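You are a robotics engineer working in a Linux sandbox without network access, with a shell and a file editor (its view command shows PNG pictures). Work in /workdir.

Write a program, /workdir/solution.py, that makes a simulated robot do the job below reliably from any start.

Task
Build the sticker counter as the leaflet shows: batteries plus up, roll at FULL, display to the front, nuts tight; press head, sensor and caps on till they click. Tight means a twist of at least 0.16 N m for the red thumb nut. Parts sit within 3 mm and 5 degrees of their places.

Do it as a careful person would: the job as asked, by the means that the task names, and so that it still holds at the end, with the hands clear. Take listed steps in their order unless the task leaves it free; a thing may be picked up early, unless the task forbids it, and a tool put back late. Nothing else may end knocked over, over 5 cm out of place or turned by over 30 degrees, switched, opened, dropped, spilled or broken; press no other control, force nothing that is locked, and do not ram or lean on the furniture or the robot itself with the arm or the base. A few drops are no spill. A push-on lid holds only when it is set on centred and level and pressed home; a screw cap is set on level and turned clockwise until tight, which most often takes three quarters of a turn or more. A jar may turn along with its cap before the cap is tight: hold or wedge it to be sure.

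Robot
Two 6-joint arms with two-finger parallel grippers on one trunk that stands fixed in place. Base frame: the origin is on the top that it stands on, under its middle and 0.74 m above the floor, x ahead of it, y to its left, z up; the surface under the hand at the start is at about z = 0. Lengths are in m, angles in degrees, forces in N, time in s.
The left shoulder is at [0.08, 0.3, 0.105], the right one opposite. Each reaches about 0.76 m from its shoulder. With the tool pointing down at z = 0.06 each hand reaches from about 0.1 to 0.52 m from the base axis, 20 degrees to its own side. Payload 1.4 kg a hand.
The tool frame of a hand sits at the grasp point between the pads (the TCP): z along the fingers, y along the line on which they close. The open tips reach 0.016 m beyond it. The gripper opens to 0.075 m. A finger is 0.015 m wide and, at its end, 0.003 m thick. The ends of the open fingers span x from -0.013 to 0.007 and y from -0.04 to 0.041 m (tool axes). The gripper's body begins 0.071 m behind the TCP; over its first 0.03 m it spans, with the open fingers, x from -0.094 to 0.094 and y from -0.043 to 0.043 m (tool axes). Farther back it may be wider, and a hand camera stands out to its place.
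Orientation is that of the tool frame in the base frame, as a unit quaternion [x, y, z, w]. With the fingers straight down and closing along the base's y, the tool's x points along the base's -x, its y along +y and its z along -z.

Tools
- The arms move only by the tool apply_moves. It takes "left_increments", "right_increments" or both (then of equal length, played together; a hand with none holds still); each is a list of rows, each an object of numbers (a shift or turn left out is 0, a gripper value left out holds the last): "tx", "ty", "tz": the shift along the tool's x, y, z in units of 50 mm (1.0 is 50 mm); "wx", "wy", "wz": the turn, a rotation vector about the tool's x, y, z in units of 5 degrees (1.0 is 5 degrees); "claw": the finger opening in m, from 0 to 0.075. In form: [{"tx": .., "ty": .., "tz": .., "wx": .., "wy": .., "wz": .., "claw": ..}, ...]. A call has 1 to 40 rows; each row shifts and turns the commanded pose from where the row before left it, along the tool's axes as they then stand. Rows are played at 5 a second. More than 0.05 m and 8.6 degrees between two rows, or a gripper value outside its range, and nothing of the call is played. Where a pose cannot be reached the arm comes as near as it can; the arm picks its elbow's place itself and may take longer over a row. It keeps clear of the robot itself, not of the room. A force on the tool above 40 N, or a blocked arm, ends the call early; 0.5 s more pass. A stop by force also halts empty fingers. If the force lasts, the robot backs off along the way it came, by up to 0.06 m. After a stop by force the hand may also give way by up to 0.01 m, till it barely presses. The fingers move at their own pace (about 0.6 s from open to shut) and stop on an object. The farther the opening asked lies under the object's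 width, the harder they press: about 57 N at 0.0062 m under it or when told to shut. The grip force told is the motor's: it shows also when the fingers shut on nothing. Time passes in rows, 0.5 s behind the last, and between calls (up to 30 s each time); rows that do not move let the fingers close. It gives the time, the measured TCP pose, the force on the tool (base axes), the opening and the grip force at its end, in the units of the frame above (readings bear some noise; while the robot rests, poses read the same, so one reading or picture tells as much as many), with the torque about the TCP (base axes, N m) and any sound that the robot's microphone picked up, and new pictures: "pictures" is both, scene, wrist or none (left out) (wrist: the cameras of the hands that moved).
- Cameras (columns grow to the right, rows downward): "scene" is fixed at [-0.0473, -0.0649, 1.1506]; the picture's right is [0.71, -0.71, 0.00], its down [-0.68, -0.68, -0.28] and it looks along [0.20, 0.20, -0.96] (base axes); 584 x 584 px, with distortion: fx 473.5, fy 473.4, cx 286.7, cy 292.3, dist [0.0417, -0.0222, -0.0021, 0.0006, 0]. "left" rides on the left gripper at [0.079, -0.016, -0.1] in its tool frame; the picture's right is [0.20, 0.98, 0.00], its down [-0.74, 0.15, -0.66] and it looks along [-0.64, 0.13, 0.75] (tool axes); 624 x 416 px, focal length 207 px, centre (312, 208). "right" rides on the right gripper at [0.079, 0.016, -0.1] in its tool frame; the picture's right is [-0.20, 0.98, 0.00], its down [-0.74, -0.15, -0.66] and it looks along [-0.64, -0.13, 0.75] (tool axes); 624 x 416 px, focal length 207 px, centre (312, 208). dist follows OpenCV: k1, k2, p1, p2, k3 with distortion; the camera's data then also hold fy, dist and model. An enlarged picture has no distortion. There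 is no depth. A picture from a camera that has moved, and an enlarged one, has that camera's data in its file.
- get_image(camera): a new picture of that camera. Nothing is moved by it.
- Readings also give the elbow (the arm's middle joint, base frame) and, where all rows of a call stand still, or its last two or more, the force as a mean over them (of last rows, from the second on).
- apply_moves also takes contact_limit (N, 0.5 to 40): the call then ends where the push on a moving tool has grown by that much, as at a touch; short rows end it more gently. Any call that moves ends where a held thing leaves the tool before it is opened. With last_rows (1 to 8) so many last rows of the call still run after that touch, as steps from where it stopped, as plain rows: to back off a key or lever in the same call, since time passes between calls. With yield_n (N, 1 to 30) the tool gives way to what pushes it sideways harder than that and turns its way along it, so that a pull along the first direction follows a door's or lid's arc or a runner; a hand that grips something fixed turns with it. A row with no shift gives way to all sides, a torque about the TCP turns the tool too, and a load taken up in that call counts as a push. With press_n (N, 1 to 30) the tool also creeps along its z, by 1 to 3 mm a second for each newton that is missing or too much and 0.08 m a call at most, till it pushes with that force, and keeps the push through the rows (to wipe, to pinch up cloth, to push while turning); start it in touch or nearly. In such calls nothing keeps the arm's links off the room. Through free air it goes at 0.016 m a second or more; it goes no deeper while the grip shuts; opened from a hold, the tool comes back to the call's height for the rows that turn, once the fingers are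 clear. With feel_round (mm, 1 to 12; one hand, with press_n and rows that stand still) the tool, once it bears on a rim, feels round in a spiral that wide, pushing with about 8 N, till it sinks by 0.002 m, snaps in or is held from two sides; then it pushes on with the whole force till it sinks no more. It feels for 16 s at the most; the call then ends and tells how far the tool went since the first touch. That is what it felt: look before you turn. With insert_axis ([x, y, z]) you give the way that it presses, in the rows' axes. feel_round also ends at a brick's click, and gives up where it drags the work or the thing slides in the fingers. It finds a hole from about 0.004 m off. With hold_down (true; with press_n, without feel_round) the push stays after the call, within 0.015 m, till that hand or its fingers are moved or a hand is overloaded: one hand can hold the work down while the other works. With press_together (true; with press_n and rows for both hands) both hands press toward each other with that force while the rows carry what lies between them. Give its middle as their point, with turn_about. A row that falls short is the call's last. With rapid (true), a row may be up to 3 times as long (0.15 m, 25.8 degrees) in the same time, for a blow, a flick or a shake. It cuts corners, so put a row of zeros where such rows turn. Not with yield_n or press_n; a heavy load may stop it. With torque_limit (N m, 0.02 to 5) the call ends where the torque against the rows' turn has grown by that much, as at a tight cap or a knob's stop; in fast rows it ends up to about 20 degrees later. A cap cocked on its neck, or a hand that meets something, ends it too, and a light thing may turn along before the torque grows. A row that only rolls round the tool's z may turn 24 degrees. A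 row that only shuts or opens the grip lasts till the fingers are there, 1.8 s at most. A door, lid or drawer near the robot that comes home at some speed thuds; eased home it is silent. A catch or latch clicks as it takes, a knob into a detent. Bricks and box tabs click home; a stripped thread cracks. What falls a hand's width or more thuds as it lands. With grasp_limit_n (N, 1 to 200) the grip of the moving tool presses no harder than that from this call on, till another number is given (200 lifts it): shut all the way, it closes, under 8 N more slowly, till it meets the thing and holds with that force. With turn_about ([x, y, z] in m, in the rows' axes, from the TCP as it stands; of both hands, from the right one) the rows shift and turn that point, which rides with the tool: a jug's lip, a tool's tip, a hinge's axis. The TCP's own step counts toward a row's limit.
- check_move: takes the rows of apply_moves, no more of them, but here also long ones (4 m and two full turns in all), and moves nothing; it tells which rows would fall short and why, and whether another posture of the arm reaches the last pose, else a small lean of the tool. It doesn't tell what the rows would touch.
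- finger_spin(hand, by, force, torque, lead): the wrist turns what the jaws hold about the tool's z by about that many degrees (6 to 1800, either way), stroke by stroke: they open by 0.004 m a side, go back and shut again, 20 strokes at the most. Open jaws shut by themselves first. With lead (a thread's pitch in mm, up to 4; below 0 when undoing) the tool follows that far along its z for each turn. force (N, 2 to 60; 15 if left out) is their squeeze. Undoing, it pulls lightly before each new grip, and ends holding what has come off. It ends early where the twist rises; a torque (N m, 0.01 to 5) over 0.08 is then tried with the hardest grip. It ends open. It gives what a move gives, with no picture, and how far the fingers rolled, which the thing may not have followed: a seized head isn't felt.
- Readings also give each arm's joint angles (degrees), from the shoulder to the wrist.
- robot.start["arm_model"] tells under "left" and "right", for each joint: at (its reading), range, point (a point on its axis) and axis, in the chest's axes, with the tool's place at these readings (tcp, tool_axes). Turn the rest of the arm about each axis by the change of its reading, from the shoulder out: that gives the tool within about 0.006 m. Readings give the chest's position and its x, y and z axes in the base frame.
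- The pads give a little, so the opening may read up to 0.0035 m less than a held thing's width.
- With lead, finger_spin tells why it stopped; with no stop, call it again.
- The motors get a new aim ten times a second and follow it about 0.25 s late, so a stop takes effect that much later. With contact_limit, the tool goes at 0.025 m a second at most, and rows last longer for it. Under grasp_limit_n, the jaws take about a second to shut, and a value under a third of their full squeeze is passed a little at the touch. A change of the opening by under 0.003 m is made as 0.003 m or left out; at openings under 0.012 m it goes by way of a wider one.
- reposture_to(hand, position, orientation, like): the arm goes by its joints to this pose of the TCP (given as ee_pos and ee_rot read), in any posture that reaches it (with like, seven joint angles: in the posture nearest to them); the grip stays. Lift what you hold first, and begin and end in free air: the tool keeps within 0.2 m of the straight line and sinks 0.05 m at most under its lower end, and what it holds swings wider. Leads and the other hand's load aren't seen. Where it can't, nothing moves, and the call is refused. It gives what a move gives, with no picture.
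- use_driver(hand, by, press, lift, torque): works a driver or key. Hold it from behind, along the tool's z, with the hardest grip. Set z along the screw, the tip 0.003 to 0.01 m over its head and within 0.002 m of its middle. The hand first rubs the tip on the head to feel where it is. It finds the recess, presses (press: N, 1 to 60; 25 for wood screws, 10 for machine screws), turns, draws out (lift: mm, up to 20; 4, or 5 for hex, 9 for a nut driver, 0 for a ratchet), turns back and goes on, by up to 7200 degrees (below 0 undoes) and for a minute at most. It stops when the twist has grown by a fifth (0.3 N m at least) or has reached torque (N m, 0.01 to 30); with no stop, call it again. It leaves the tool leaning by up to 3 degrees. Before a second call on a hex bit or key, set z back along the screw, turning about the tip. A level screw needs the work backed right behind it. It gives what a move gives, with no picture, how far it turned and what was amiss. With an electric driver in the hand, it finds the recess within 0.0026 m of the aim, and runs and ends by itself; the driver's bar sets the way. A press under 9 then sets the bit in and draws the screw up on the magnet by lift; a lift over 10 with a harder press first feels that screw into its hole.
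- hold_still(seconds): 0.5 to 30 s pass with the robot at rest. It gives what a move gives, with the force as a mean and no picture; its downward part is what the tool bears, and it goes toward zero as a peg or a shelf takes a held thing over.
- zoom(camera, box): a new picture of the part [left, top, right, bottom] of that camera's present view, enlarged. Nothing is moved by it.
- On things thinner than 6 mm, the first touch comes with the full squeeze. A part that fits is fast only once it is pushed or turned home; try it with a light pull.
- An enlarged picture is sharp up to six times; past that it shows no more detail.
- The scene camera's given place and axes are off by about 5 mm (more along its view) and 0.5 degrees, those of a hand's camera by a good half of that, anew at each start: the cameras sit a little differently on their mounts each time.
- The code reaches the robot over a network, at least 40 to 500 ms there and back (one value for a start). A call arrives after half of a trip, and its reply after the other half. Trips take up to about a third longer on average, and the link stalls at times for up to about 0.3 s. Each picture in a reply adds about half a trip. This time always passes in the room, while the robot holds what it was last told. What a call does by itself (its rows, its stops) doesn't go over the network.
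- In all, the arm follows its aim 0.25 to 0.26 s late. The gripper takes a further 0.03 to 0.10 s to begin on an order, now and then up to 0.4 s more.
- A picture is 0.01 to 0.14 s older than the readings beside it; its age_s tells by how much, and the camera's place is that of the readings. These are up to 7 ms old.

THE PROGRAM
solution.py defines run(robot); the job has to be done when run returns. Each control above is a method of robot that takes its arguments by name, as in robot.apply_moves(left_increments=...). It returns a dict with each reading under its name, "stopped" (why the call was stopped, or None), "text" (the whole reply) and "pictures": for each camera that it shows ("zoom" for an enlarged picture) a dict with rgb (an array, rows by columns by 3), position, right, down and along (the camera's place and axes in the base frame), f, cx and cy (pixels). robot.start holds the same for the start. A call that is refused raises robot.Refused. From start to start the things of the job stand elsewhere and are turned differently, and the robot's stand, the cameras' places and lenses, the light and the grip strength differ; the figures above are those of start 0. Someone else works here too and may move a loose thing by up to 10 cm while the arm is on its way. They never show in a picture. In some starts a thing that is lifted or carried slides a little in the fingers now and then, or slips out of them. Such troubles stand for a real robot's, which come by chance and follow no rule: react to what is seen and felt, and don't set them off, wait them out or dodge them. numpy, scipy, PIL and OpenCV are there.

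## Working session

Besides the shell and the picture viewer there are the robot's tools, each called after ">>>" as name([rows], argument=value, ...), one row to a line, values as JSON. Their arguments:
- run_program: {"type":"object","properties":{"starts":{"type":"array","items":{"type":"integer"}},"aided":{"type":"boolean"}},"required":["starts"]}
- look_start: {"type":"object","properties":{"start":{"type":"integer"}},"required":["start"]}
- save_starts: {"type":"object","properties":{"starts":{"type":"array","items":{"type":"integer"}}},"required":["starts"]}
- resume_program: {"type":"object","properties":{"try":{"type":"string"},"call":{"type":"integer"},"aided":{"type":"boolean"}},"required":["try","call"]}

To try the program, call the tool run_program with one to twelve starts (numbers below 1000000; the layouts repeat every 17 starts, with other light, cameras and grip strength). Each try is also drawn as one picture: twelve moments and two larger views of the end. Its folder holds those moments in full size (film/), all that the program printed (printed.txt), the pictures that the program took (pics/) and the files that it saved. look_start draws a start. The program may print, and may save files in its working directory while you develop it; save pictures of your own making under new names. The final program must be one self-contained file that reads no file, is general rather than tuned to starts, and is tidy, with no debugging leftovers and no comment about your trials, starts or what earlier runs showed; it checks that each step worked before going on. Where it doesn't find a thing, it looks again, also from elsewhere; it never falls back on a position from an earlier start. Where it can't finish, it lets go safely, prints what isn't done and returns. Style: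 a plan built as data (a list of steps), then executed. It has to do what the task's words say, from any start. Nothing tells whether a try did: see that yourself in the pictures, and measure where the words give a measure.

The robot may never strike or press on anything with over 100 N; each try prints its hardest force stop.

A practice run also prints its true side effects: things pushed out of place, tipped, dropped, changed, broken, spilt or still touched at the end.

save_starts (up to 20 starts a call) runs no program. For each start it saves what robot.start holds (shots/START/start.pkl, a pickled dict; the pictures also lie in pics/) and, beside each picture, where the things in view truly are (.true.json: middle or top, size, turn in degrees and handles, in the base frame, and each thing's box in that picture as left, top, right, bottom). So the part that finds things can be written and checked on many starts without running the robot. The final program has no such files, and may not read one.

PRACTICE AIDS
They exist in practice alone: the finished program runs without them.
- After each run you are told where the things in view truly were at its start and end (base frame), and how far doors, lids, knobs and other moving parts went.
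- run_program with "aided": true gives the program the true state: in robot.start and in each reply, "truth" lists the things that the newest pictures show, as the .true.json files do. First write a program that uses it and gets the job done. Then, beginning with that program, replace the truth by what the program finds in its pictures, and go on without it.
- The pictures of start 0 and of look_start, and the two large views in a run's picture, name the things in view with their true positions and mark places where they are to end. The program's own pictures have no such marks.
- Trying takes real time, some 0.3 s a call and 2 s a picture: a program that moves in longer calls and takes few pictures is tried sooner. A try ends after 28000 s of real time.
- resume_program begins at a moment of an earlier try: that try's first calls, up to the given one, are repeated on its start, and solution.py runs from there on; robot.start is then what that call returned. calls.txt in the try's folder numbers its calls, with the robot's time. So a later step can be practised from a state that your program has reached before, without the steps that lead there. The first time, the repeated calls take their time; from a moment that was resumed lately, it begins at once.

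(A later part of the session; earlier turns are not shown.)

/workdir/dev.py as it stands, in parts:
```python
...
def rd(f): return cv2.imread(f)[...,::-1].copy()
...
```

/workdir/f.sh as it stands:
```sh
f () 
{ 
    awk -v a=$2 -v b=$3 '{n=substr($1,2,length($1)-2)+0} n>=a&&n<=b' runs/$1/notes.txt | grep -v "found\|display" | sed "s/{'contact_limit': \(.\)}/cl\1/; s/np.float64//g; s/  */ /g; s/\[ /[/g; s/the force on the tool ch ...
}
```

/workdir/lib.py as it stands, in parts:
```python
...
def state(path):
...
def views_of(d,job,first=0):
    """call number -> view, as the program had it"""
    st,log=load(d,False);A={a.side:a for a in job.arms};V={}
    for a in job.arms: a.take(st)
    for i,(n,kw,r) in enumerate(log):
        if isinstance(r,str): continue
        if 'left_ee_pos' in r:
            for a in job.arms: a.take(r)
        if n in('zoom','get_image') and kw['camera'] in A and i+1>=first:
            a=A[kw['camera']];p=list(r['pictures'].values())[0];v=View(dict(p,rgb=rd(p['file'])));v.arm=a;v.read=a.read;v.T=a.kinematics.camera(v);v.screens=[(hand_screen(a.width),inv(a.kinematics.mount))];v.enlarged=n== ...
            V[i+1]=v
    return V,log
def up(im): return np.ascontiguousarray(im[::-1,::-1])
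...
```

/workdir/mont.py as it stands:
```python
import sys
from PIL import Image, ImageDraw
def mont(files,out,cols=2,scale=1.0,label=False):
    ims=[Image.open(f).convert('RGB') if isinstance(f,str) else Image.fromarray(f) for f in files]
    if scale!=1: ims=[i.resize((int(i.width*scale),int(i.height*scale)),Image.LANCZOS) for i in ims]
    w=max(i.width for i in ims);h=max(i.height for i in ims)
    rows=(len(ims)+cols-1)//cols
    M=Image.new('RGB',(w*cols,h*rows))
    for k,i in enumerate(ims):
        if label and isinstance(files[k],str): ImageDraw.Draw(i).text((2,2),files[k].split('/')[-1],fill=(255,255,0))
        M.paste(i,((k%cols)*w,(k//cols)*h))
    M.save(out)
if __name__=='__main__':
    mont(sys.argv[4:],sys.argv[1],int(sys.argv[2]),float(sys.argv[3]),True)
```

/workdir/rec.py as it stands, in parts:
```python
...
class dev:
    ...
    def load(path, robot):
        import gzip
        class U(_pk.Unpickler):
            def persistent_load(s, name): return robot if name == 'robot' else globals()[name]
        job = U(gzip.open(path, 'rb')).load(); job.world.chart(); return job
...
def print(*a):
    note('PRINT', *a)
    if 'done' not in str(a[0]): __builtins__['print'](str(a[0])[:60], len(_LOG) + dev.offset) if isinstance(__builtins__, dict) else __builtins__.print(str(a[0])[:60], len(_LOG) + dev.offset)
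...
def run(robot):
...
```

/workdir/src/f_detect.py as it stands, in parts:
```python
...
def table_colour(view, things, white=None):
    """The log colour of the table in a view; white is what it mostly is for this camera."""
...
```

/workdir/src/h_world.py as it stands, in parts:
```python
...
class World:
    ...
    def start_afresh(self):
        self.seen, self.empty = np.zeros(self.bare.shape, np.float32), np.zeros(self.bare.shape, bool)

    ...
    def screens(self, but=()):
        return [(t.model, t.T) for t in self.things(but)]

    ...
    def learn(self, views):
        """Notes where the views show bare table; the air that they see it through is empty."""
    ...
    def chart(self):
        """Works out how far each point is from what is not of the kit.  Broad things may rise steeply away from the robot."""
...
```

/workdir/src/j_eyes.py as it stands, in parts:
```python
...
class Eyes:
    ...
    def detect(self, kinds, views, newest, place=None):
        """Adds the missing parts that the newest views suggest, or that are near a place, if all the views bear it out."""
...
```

View /workdir/v/a.png

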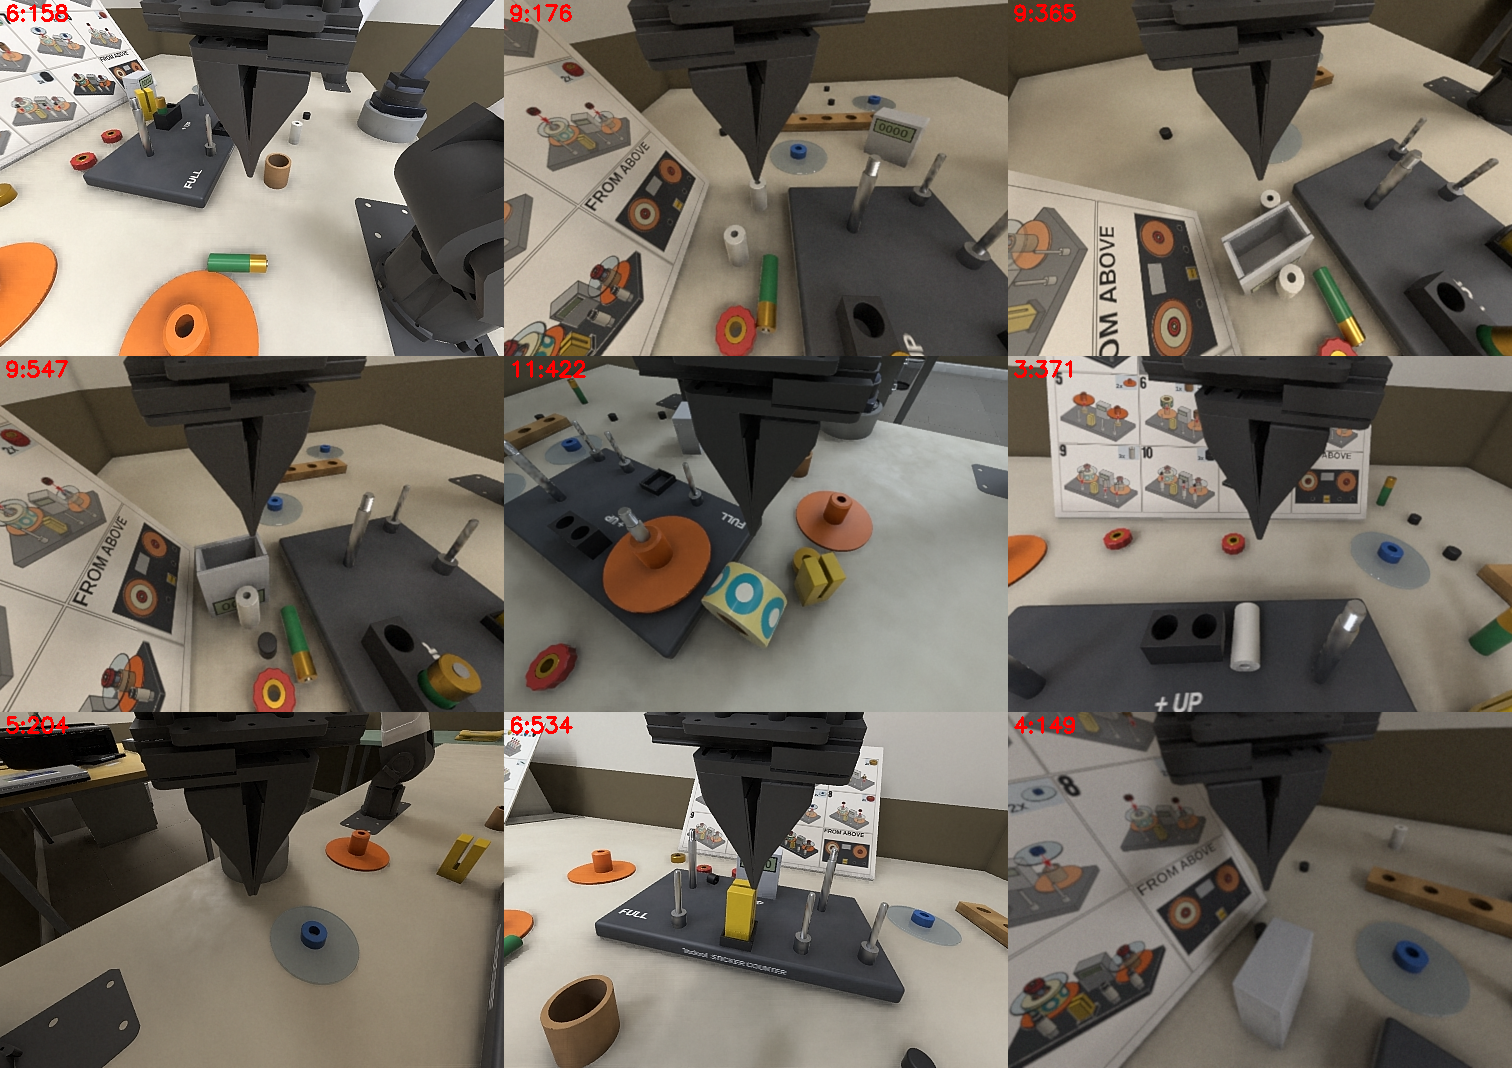

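```bash
cd /workdir && . f.sh; f 024_start1 54 240 | grep -v "route\|state\|PRINT\|settled" | cut -c1-130 | head -70; cat > t.py <<'E'
from lib import *
ims=[]
for s,k in ((1,57),(1,60),(1,110),(1,114),(1,180),(1,212)):
    st,log=load('runs/024_start%d'%s,False)
    while not(isinstance(log[k-1][2],dict) and log[k-1][0]=='get_image'): k-=1
    im=up(rd(list(log[k-1][2]['pictures'].values())[0]['file']))[60:,60:-60].copy();cv2.putText(im,'%d:%d'%(s,k),(5,20),0,.7,(255,0,0),2);ims.append(im)
cv2.imwrite('v/a.png',np.vstack([np.hstack(ims[i:i+3]) for i in (0,3)])[...,::-1])
E
python3 t.py
```

```text
awk: fatal: cannot open file `runs/024_start1/notes.txt' for reading: No such file or directory
Traceback (most recent call last):
  File "/workdir/t.py", line 4, in <module>
    st,log=load('runs/024_start%d'%s,False)
           ~~~~^^^^^^^^^^^^^^^^^^^^^^^^^^^^
  File "/workdir/dev.py", line 6, in load
    start,log=pickle.load(open(d+'/rec.pkl','rb'))
                          ~~~~^^^^^^^^^^^^^^^^^^^
FileNotFoundError: [Errno 2] No such file or directory: 'runs/024_start1/rec.pkl'
```

View /workdir/v/a.png

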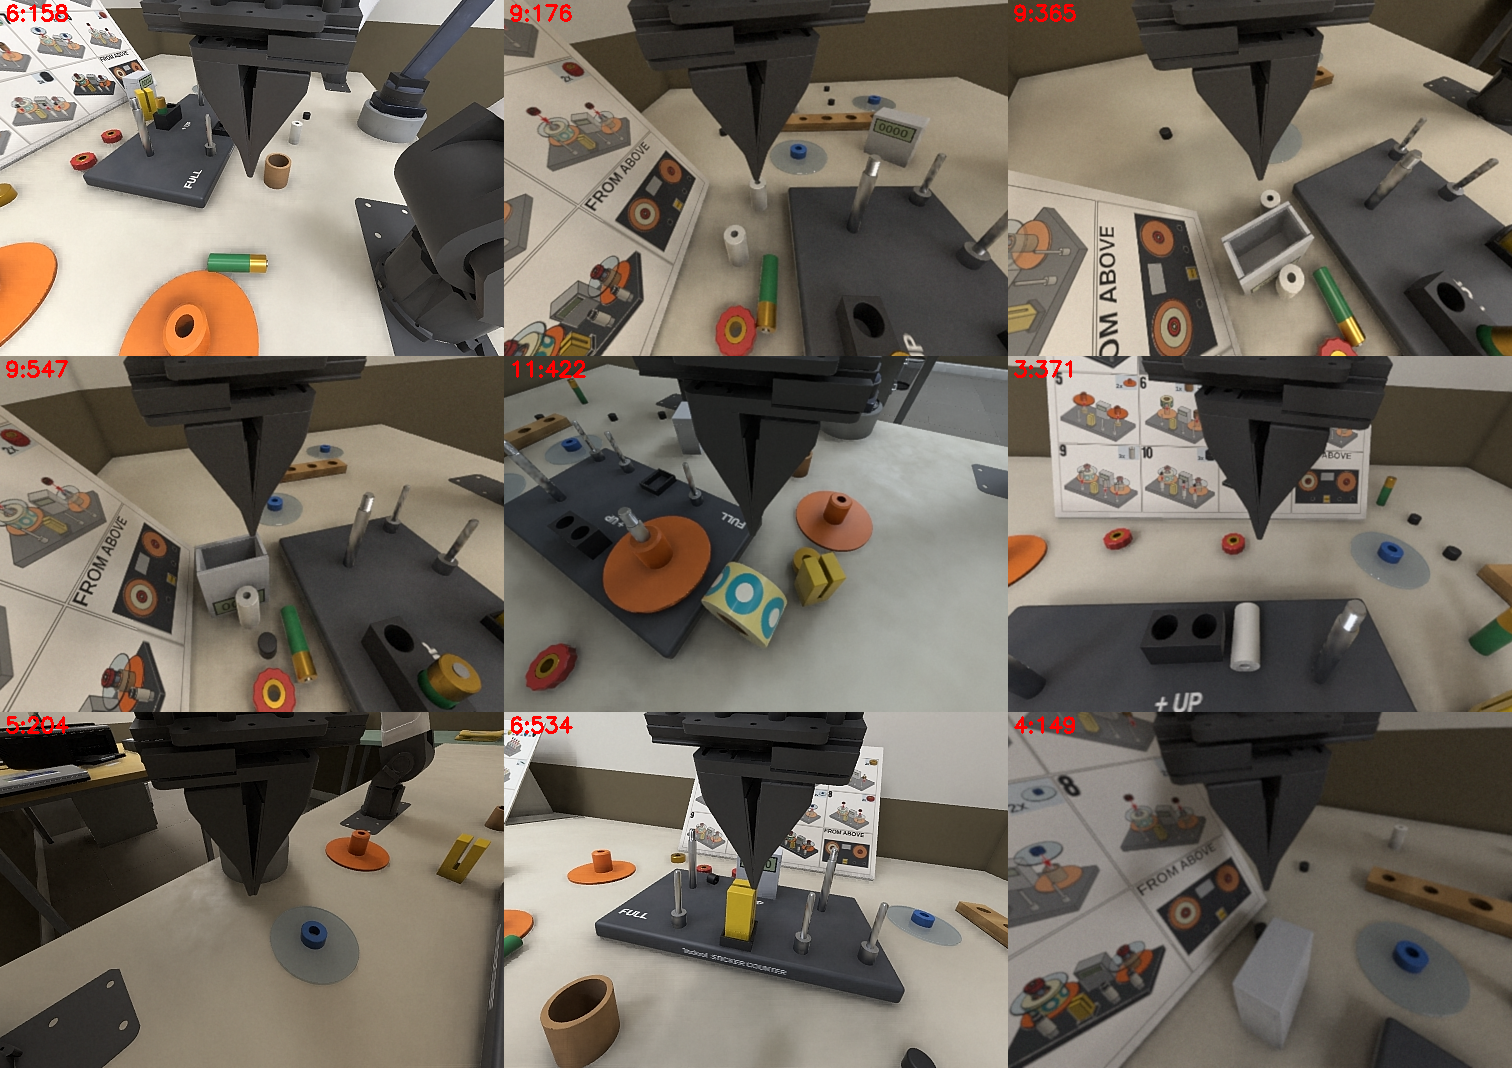

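```bash
cd /workdir && cat > t.py <<'E'
from lib import *
F=sorted(glob.glob('runs/024_start1/s0*.jpg'))[1:21]
ims=[]
for f in F:
    im=cv2.resize(rd(f),(312,208));cv2.putText(im,f[-13:-8],(5,20),0,.6,(255,0,0),2);ims.append(im)
cv2.imwrite('v/a.png',np.vstack([np.hstack(ims[i:i+5]) for i in (0,5,10,15)])[...,::-1])
import cProfile,pstats,time
d='runs/024_start9';print(sorted(glob.glob(d+'/state3*'))[-1])
for n in range(31,60):
    job=state(d+'/state%d.pkl'%n)
    if job.calls==352: break
print(n);V,log=views_of(d,job,352);w=job.world;w.chart()
w.parts=[p for p in w.parts if p.kind!='head'];job.upset=True;job.mistaken=[]
views=[v for k,v in V.items() if 352<k<364]
for v in views: v.white=table_colour(v,w.screens(),v.arm.white)
w.start_afresh();w.learn([v for v in views if not v.enlarged]);print(len(views))
cProfile.run("job.detect(['head'],views,views)",'/tmp/p');pstats.Stats('/tmp/p').sort_stats('cumtime').print_stats(22)
E
timeout 570 python3 t.py | cut -c1-150
```

```text
runs/024_start9/state39.pkl
43
6
   found head [ 476.45 -272.56   31.  ] [-0. -0. -1.] 0.68
Thu Dec 24 18:25:59 2026    /tmp/p

         56061967 function calls (55788133 primitive calls) in 162.865 seconds

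   Ordered by: cumulative time
   List reduced from 325 to 22 due to restriction <22>

   ncalls  tottime  percall  cumtime  percall filename:lineno(function)
        1    0.000    0.000  162.950  162.950 {built-in method builtins.exec}
        1    0.000    0.000  162.950  162.950 <string>:1(<module>)
        1    0.002    0.002  162.950  162.950 /workdir/src/j_eyes.py:138(detect)
268915/263    0.120    0.000  157.084    0.597 {built-in method builtins.max}
       15    0.000    0.000  157.083   10.472 /workdir/src/f_detect.py:225(best_guess)
       58    0.000    0.000  157.083    2.708 /workdir/src/f_detect.py:226(<genexpr>)
       43    0.005    0.000  157.083    3.653 /workdir/src/f_detect.py:210(appraise)
      156    0.081    0.001   83.724    0.537 /workdir/src/f_detect.py:177(observe)
     3264    5.593    0.002   79.634    0.024 /workdir/src/f_detect.py:140(match)
     2256    3.522    0.002   76.464    0.034 /workdir/src/d_fit.py:81(fit_edges)
     7872    0.155    0.000   74.569    0.009 {built-in method builtins.sum}
     9957    1.322    0.000   73.923    0.007 /workdir/src/d_fit.py:50(outline)
       43    0.020    0.000   72.893    1.695 /workdir/src/f_detect.py:198(best_pose)
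     4080    0.066    0.000   72.764    0.018 /workdir/src/f_detect.py:202(<genexpr>)
    16746    3.644    0.000   63.563    0.004 /workdir/src/d_fit.py:36(shows)
   368091   27.556    0.000   54.019    0.000 /workdir/src/b_shapes.py:163(hidden)
  2627852   30.485    0.000   30.485    0.000 {method 'reduce' of 'numpy.ufunc' objects}
   193664    5.053    0.000   27.521    0.000 /workdir/src/b_shapes.py:101(edges)
    10419    0.374    0.000   12.116    0.001 /workdir/src/f_detect.py:55(likeness)
   822655    0.496    0.000   11.097    0.000 {method 'max' of 'numpy.ndarray' objects}
```

View /workdir/v/a.png

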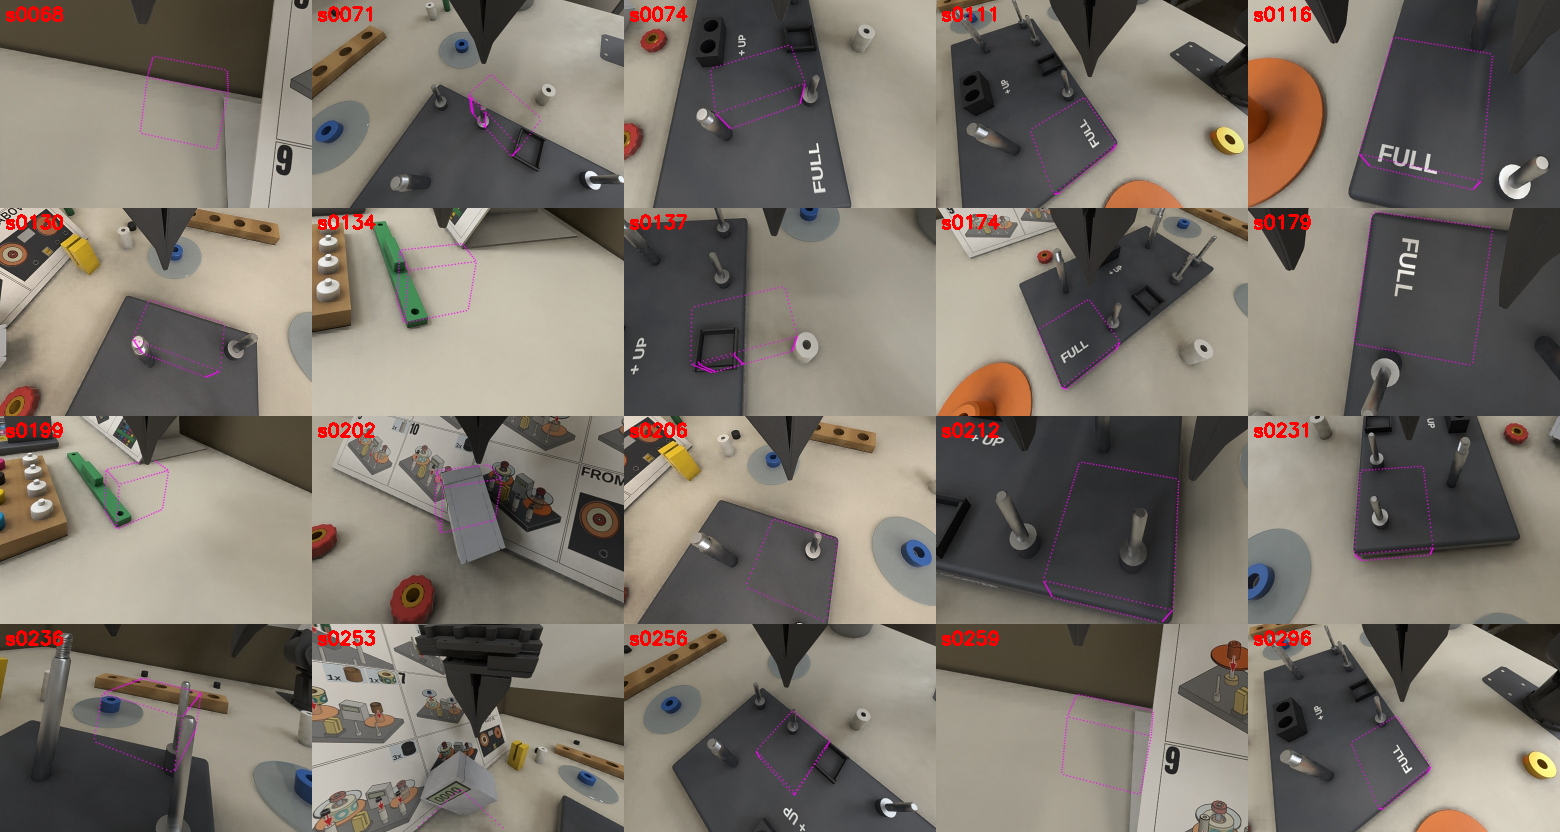

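```bash
cd /workdir && . f.sh; for x in "0 140 170" "0 312 324" "3 68 80" "3 150 158" "3 225 251" "3 510 534" "4 310 352" "4 425 480" "5 470 497" "7 485 494"  "11 140 150" "11 222 232"; do set -- $x; echo "== $1"; f 024_start$1 $2 $3 | grep -v "route\|look at\|state\|PRINT\|settled\|direct" | cut -c1-125; done
```

```text
== 0
[141] inspect cap [451.2 -58.7 7.5] 0.49 -> 0.87 sup 0.68 [1.1 -0.9 -0. ] [-0.9 -0.4 0. ]
[141] hollow 22 44 sight 0.4
[141] chosen 16.9 right f0 180 100 right f0 360 90 [94.8 63. 7.5] [0.9 -0.5 0. ]
[143] hover 0 sup 0.61 [-0.7 0.9 0.5] [1.1 0.4 -0. ]
[148] gripped 13.8 F [1.2 1.1 1.1]
[151] in hand sup 0.58 n 120 [-0.1 -5. -0.8 -0.7 -0.8 3.5] 14
[152] down at 0.8 askew 5
[158] inspect cap [105.4 55.1 7.5] 1.00 -> 0.91 sup 0.65 [-3.3 -3.9 -0. ] [0.9 -0.5 -0. ]
[158] hollow 40 71 sight -0.3
[162] hollow 82 88 sight 0.7
[162] chosen 11.6 right f0 180 59 right f0 60 41 [200. 50. 0.] [0. 0. 1.]
[164] hover 0 sup 0.71 [1.2 8.2 13.2] [-0.1 0.3 -0. ]
[168] gripped 0 F [1. 0.4 -0.1]
[168] SETBACK the fingers missed the cap []
== 0
[314] inspect cap [170. -74. 6.] 0.42 -> 0.91 sup 0.67 [-0.7 -3.7 1.5] [0.6 -0.8 0. ]
[314] hollow 23 48 sight -0.3
[314] chosen 16.1 right f0 0 65 right f0 90 47 [200. 50. 0.] [0. 0. 1.]
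[317] hover 0 sup 0.67 [-0.2 6.9 2.7] [-0.6 0.4 -0. ]
[322] gripped 13.8 F [-0.6 -0.3 -0.5]
[323] right {} stopped in row 4 (right hand): the held thing left the tool; the commanded pose is now the measured one F [0.1
[323] SETBACK the cap slipped out of the fingers [array([166.2, -65.3, 49.6])]
== 3
[69] inspect roller [537.9 295.1 18. ] 0.17 -> 0.26 sup 0.26 [11.3 -20.3 -9. ] [-0.5 -0.9 0. ]
[73] inspect roller [402.7 -41.4 9. ] 0.28 -> 0.35 sup 0.29 [-18.6 3.5 0. ] [0. 1. -0.]
[76] inspect roller [315.9 -87.1 45. ] 0.26 -> 0.54 sup 0.47 [-16.3 8.3 0. ] [1. 0. -0.]
[76] chosen 8.5 right f0 0 -43 right f0 -15 -35 [170. -80. 0.] [0. 0. 1.]
[78] hover 0 sup 0.18 [1.8 7. 1.5] [-1. 0.2 0. ]
[78] SETBACK the roller is not where it was []
== 3
[153] inspect roller [233. 239. 9.] 0.41 -> 0.36 sup 0.72 [-0.3 0.2 0. ] [-0.2 -1. -0. ]
[153] chosen 10.7 right f0 -180 -43 right f0 -45 -35 [120. -30. 0.] [0. 0. 1.]
[156] hover 0 sup 0.21 [-6.1 5.6 4.3] [-9.5 -0.2 0. ]
[156] SETBACK the roller is not where it was []
== 3
[225] hover 0 sup 0.57 [-1.2 4.4 4.7] [-0.3 0.8 -0.1]
[230] gripped 16 F [0.9 1.2 0.8]
[233] in hand sup 0.65 n 316 [-0. 2.3 -0. 0.2 0.1 0.6] 9
[234] down at 2.0 askew 7
[240] inspect roller [117.2 -27.6 18. ] 1.00 -> 0.90 sup 0.70 [1.4 -6.2 -0. ] [0. 0. 1.]
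[240] chosen 0.3 left f0 150 -0 left f0 60 0 [281.2 182.4 34. ] [0. 0. 1.]
[242] hover 0 sup 0.69 [-2. -1.3 6.7] [1. -0. -0.]
[248] gripped 17 F [-0.5 1. 0.6]
[250] left {} stopped in row 4 (left hand): the held thing left the tool; the commanded pose is now the measured one F [0.1 1
[250] SETBACK the roller slipped out of the fingers [array([120.4, -35.6, 114.3])]
== 3
[510] inspect roller [378.7 81.9 29. ] 0.27 -> 0.46 sup 0.46 [14.3 7.3 0. ] [0. 1. 0.]
[513] inspect roller [294.7 -52.7 9. ] 0.33 -> 0.28 sup 0.23 [0.4 -21.5 0. ] [1. 0.2 -0. ]
[516] inspect roller [270.3 195.5 38. ] 0.27 -> 0.38 sup 0.86 [15.4 -4.3 0. ] [0. -0. 1.]
[516] chosen 1.5 left f0 -120 0 left f0 45 0 [281. 61.9 34. ] [0. 0. 1.]
[518] hover 0 sup 0.49 [-3.9 -10.8 -4.1] [0.1 0.4 0. ]
[522] gripped 16.3 F [-0.4 -0.3 0.7]
[523] heard pop
[526] in hand sup 0.30 n 254 [-0. -29.9 0. -0.2 -0.5 4.6] 189
[526] SETBACK the roller has swung in the fingers [array([290.1, 51.7, 85.4])]
[528] in hand sup 0.31 n 238 [-0.1 -2.5 -0.1 -2. 0.1 3.1] 189
[529] down at -7.7 askew 7
[531] chosen 0.3 left f0 165 -0 left f0 45 0 [281. 61.9 34. ] [0. 0. 1.]
[533] hover 0 sup 0.10 [-3.1 10.3 -1.1] [-0. -0.1 -0. ]
[533] SETBACK the roller is not where it was []
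== 4
[319] inspect cap [265.8 -37.6 80.5] 0.37 -> 0.48 sup 0.63 [-0.7 -16.7 -1.5] [0. -0. 1.]
[319] hollow 98 156 sight 0.7
[319] chosen 22.1 right f0 -15 -127 right f0 180 -115 [205.2 -133. 7.5] [-0.9 0.5 0. ]
[322] hover 0 sup 0.45 [-13.3 6.8 3.2] [-0.8 0.1 -0. ]
[326] gripped 0.7 F [0.8 0.9 0.5]
[326] SETBACK the fingers missed the cap []
[333] base sup 0.68 n 981 [-0.3 -0.2 -0. 2.4 1.7 1.8]
[333] placed sup 0.23 n 66 col 0.33 [-0.3 -0.1 -0.9]
[336] base sup 0.74 n 597 [-0.6 -0.2 -0.1 2. 1.8 1.4]
[336] placed sup 0.25 n 65 col 0.29 [-0.2 -0.3 -1. ]
[348] inspect cap [270.6 -50.9 80.5] 0.26 -> 0.29 sup 0.59 [18.1 14.7 -1.5] [0. -0. 1.]
[348] hollow 154 104 sight 0.8
[348] chosen 3.3 right f0 30 5 right f0 150 5 [277.2 -43.4 70. ] [0. 0. 1.]
[351] hover 0 sup 0.15 [7.8 -7.9 -6.6] [-0. -0. 0.]
[351] SETBACK the cap is not where it was []
== 4
[428] inspect cap [516.4 -147.7 6. ] 0.41 -> 0.83 sup 0.62 [1. 2.9 1.5] [-0.7 0.7 -0. ]
[428] hollow 40 42 sight 0.1
[431] hollow 74 70 sight 0.6
[431] SETBACK no hand can bring the cap to its place []
[446] inspect cap [298. 56.5 80.5] 0.40 -> 0.59 sup 0.64 [-10.5 18.3 -1.5] [0. -0. 1.]
[446] hollow 40 40 sight 0.7
[446] chosen 4.1 left f0 -30 10 left f0 30 10 [277.2 -43.4 70. ] [0. 0. 1.]
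[448] hover 0 sup 0.62 [-0.1 -0.2 -3.1] [-0.3 0.5 0. ]
[452] gripped 13.9 F [-0.8 0.7 -1.1]
[456] in hand sup 0.57 n 100 [0. 1.1 -0. 3.3 -0.5 0.9] 14
[456] base sup 0.12 n 585 [-0. 0.3 -0. -0.7 0.6 -6.1]
[456] base sup 0.13 n 627 [2.8 1.4 -6.1 4.2 -4.2 5.4]
[456] SETBACK the base is not where it was [array([259.5, -20.4, 85.3])]
[458] heard pop
[474] find base [(0.11), (0.24), (0.55)] [340.5 -49.7 -0.6] -81.4
[478] left {} stopped in row 12 (left hand): the held thing left the tool; the commanded pose is now the measured one F [-0.1
[478] SETBACK the cap slipped out of the fingers [array([157.9, 91.5, 35.5])]
== 5
[470] inspect cap [211.7 -123.7 7.5] 1.00 -> 0.91 sup 0.68 [-1. -2.3 -0. ] [0.5 -0.9 -0. ]
[470] hollow 10 33 sight -0.4
[470] chosen 10.7 right f0 330 59 right f0 75 41 [160. 50. 0.] [0. 0. 1.]
[472] hover 0 sup 0.62 [-0.8 1.9 1.2] [-0. -0.5 -0. ]
[477] gripped 13.8 F [-0.6 0.8 0.4]
[480] in hand sup 0.63 n 93 [-0.2 -1.4 0.3 4.2 1.1 -5.3] 9
[481] down at 6.6 askew 17
[486] inspect cap [157.3 46. 6. ] 1.00 -> 0.96 sup 0.79 [1.9 5.2 0. ] [-0. 0. 1.]
[486] hollow 39 39 sight 0.9
[486] chosen 2.8 right f0 75 5 right f0 135 5 [278. -22.4 70. ] [0. 0. 1.]
[488] hover 0 sup 0.69 [1.2 -0.4 5.9] [0.6 0.3 0. ]
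[494] gripped 13.8 F [-0.5 -0.4 -0.1]
[496] right {} stopped in row 7 (right hand): the held thing left the tool; the commanded pose is now the measured one F [0.6
[496] SETBACK the cap slipped out of the fingers [array([254.5, 0.2, 107.7])]
== 7
[492] inspect roll [203.1 64.4 29. ] 0.20 -> 0.22 sup 0.27 [11.2 3.5 0. ] [0. -1. -0.]
[493] right {} stopped in row 36 (right hand): the force on the tool passed its limit at 40 N (the readings are from after th
[493] SETBACK the right arm was stopped on its way []
== 11
[149] inspect bush [515.4 -530.4 14. ] 0.44 -> 0.73 sup 0.60 [-20.6 -9.6 0. ] [-0.9 -0.5 0. ]
[149] SETBACK no hand can bring the bush to its place []
== 11
[222] inspect bush [330.4 23. 14. ] 0.24 -> 0.29 sup 0.30 [1.4 -7.5 0. ] [0.7 -0.7 0. ]
[230] right {} stopped in row 24 (right hand): the arm was blocked (forearm on something outside); the commanded pose is now 
[230] SETBACK the right arm was stopped on its way []
```

```bash
cd /workdir && . f.sh; W=260 f 024_start7 488 494 | cut -c1-260; W=260 f 024_start11 220 231; cat > t.py <<'E'
from lib import *
for s,k in ((7,493),(11,230)):
    st,log=load('runs/024_start%d'%s,False)
    for i in (k-2,k-1,k):
        r=log[i-1][2]
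        if 'right_ee_pos' in r: print(i,r['right_ee_pos'],r['right_joint angles'] if 'right_joint angles' in r else '',r['right_ft_force'],r['right_elbow'])
ims=[cv2.resize(rd(sorted(glob.glob('runs/024_start%d/film/*'%s))[k]),(584,584)) for s,k in ((7,5),(7,-1),(11,-1))]
print(sorted(glob.glob('runs/024_start7/film/*')))
cv2.imwrite('v/a.png',np.hstack(ims)[...,::-1])
E
python3 t.py
```

```text
[489] look at [203.1 64.4 29. ] right
[489] route 0 short -8.2 ends 33.2 40.0
[492] inspect roll [203.1 64.4 29. ] 0.20 -> 0.22 sup 0.27 [11.2 3.5 0. ] [0. -1. -0.]
[492] look at [30. -537.5 20. ] right
[492] route 8 short -1.2 ends 40.0 25.4
[493] right {} stopped in row 36 (right hand): the force on the tool passed its limit at 40 N (the readings are from after the stop); the commanded pose is now the measured one F [0.1 0.1 0.2]
[493] PRINT full roll: the right arm was stopped on its way
[493] SETBACK the right arm was stopped on its way []
[493] state 36 cpu 2043 mem 443
[222] inspect bush [330.4 23. 14. ] 0.24 -> 0.29 sup 0.30 [1.4 -7.5 0. ] [0.7 -0.7 0. ]
[222] look at [185. -62.5 20. ] left
[222] route 0 short -3.9 ends 40.0 28.9
[225] look at [435. -275. 20.] right
[225] route 0 short -3.1 ends 28.1 40.0
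[226] route 0 short -1.8 ends 40.0 40.0
[229] look at [20. -750. 20.] right
[229] route 5 short -6.0 ends 40.0 31.0
[230] right {} stopped in row 24 (right hand): the arm was blocked (forearm on something outside); the commanded pose is now the measured one F [0.1 1.4 0. ]
[230] PRINT bush 1: the right arm was stopped on its way
[230] SETBACK the right arm was stopped on its way []
[230] state 33 cpu 1006 mem 392
493 [-0.055, -0.4794, 0.1723] [-122.1, -20.3, 0.0, 109.7, 79.0, 76.2, -77.8] [0.1, 0.1, 0.2] [0.0981, -0.2389, 0.3529]
230 [-0.0302, -0.6681, 0.2041] [-104.5, 19.9, 0.0, 62.1, 84.8, 75.5, -60.3] [0.1, 1.4, 0.0] [0.0328, -0.406, 0.353]
['runs/024_start7/film/00_0s.png', 'runs/024_start7/film/01_55s.png', 'runs/024_start7/film/02_187s.png', 'runs/024_start7/film/03_358s.png', 'runs/024_start7/film/04_635s.png', 'runs/024_start7/film/05_1069s.png', 'runs/024_start7/film/06_1730s.png', 'runs/024_start7/film/07_2185s.png', 'runs/024_start7/film/08_2742s.png', 'runs/024_start7/film/09_3442s.png', 'runs/024_start7/film/10_4549s.png', 'runs/024_start7/film/11_5458s.png']
```

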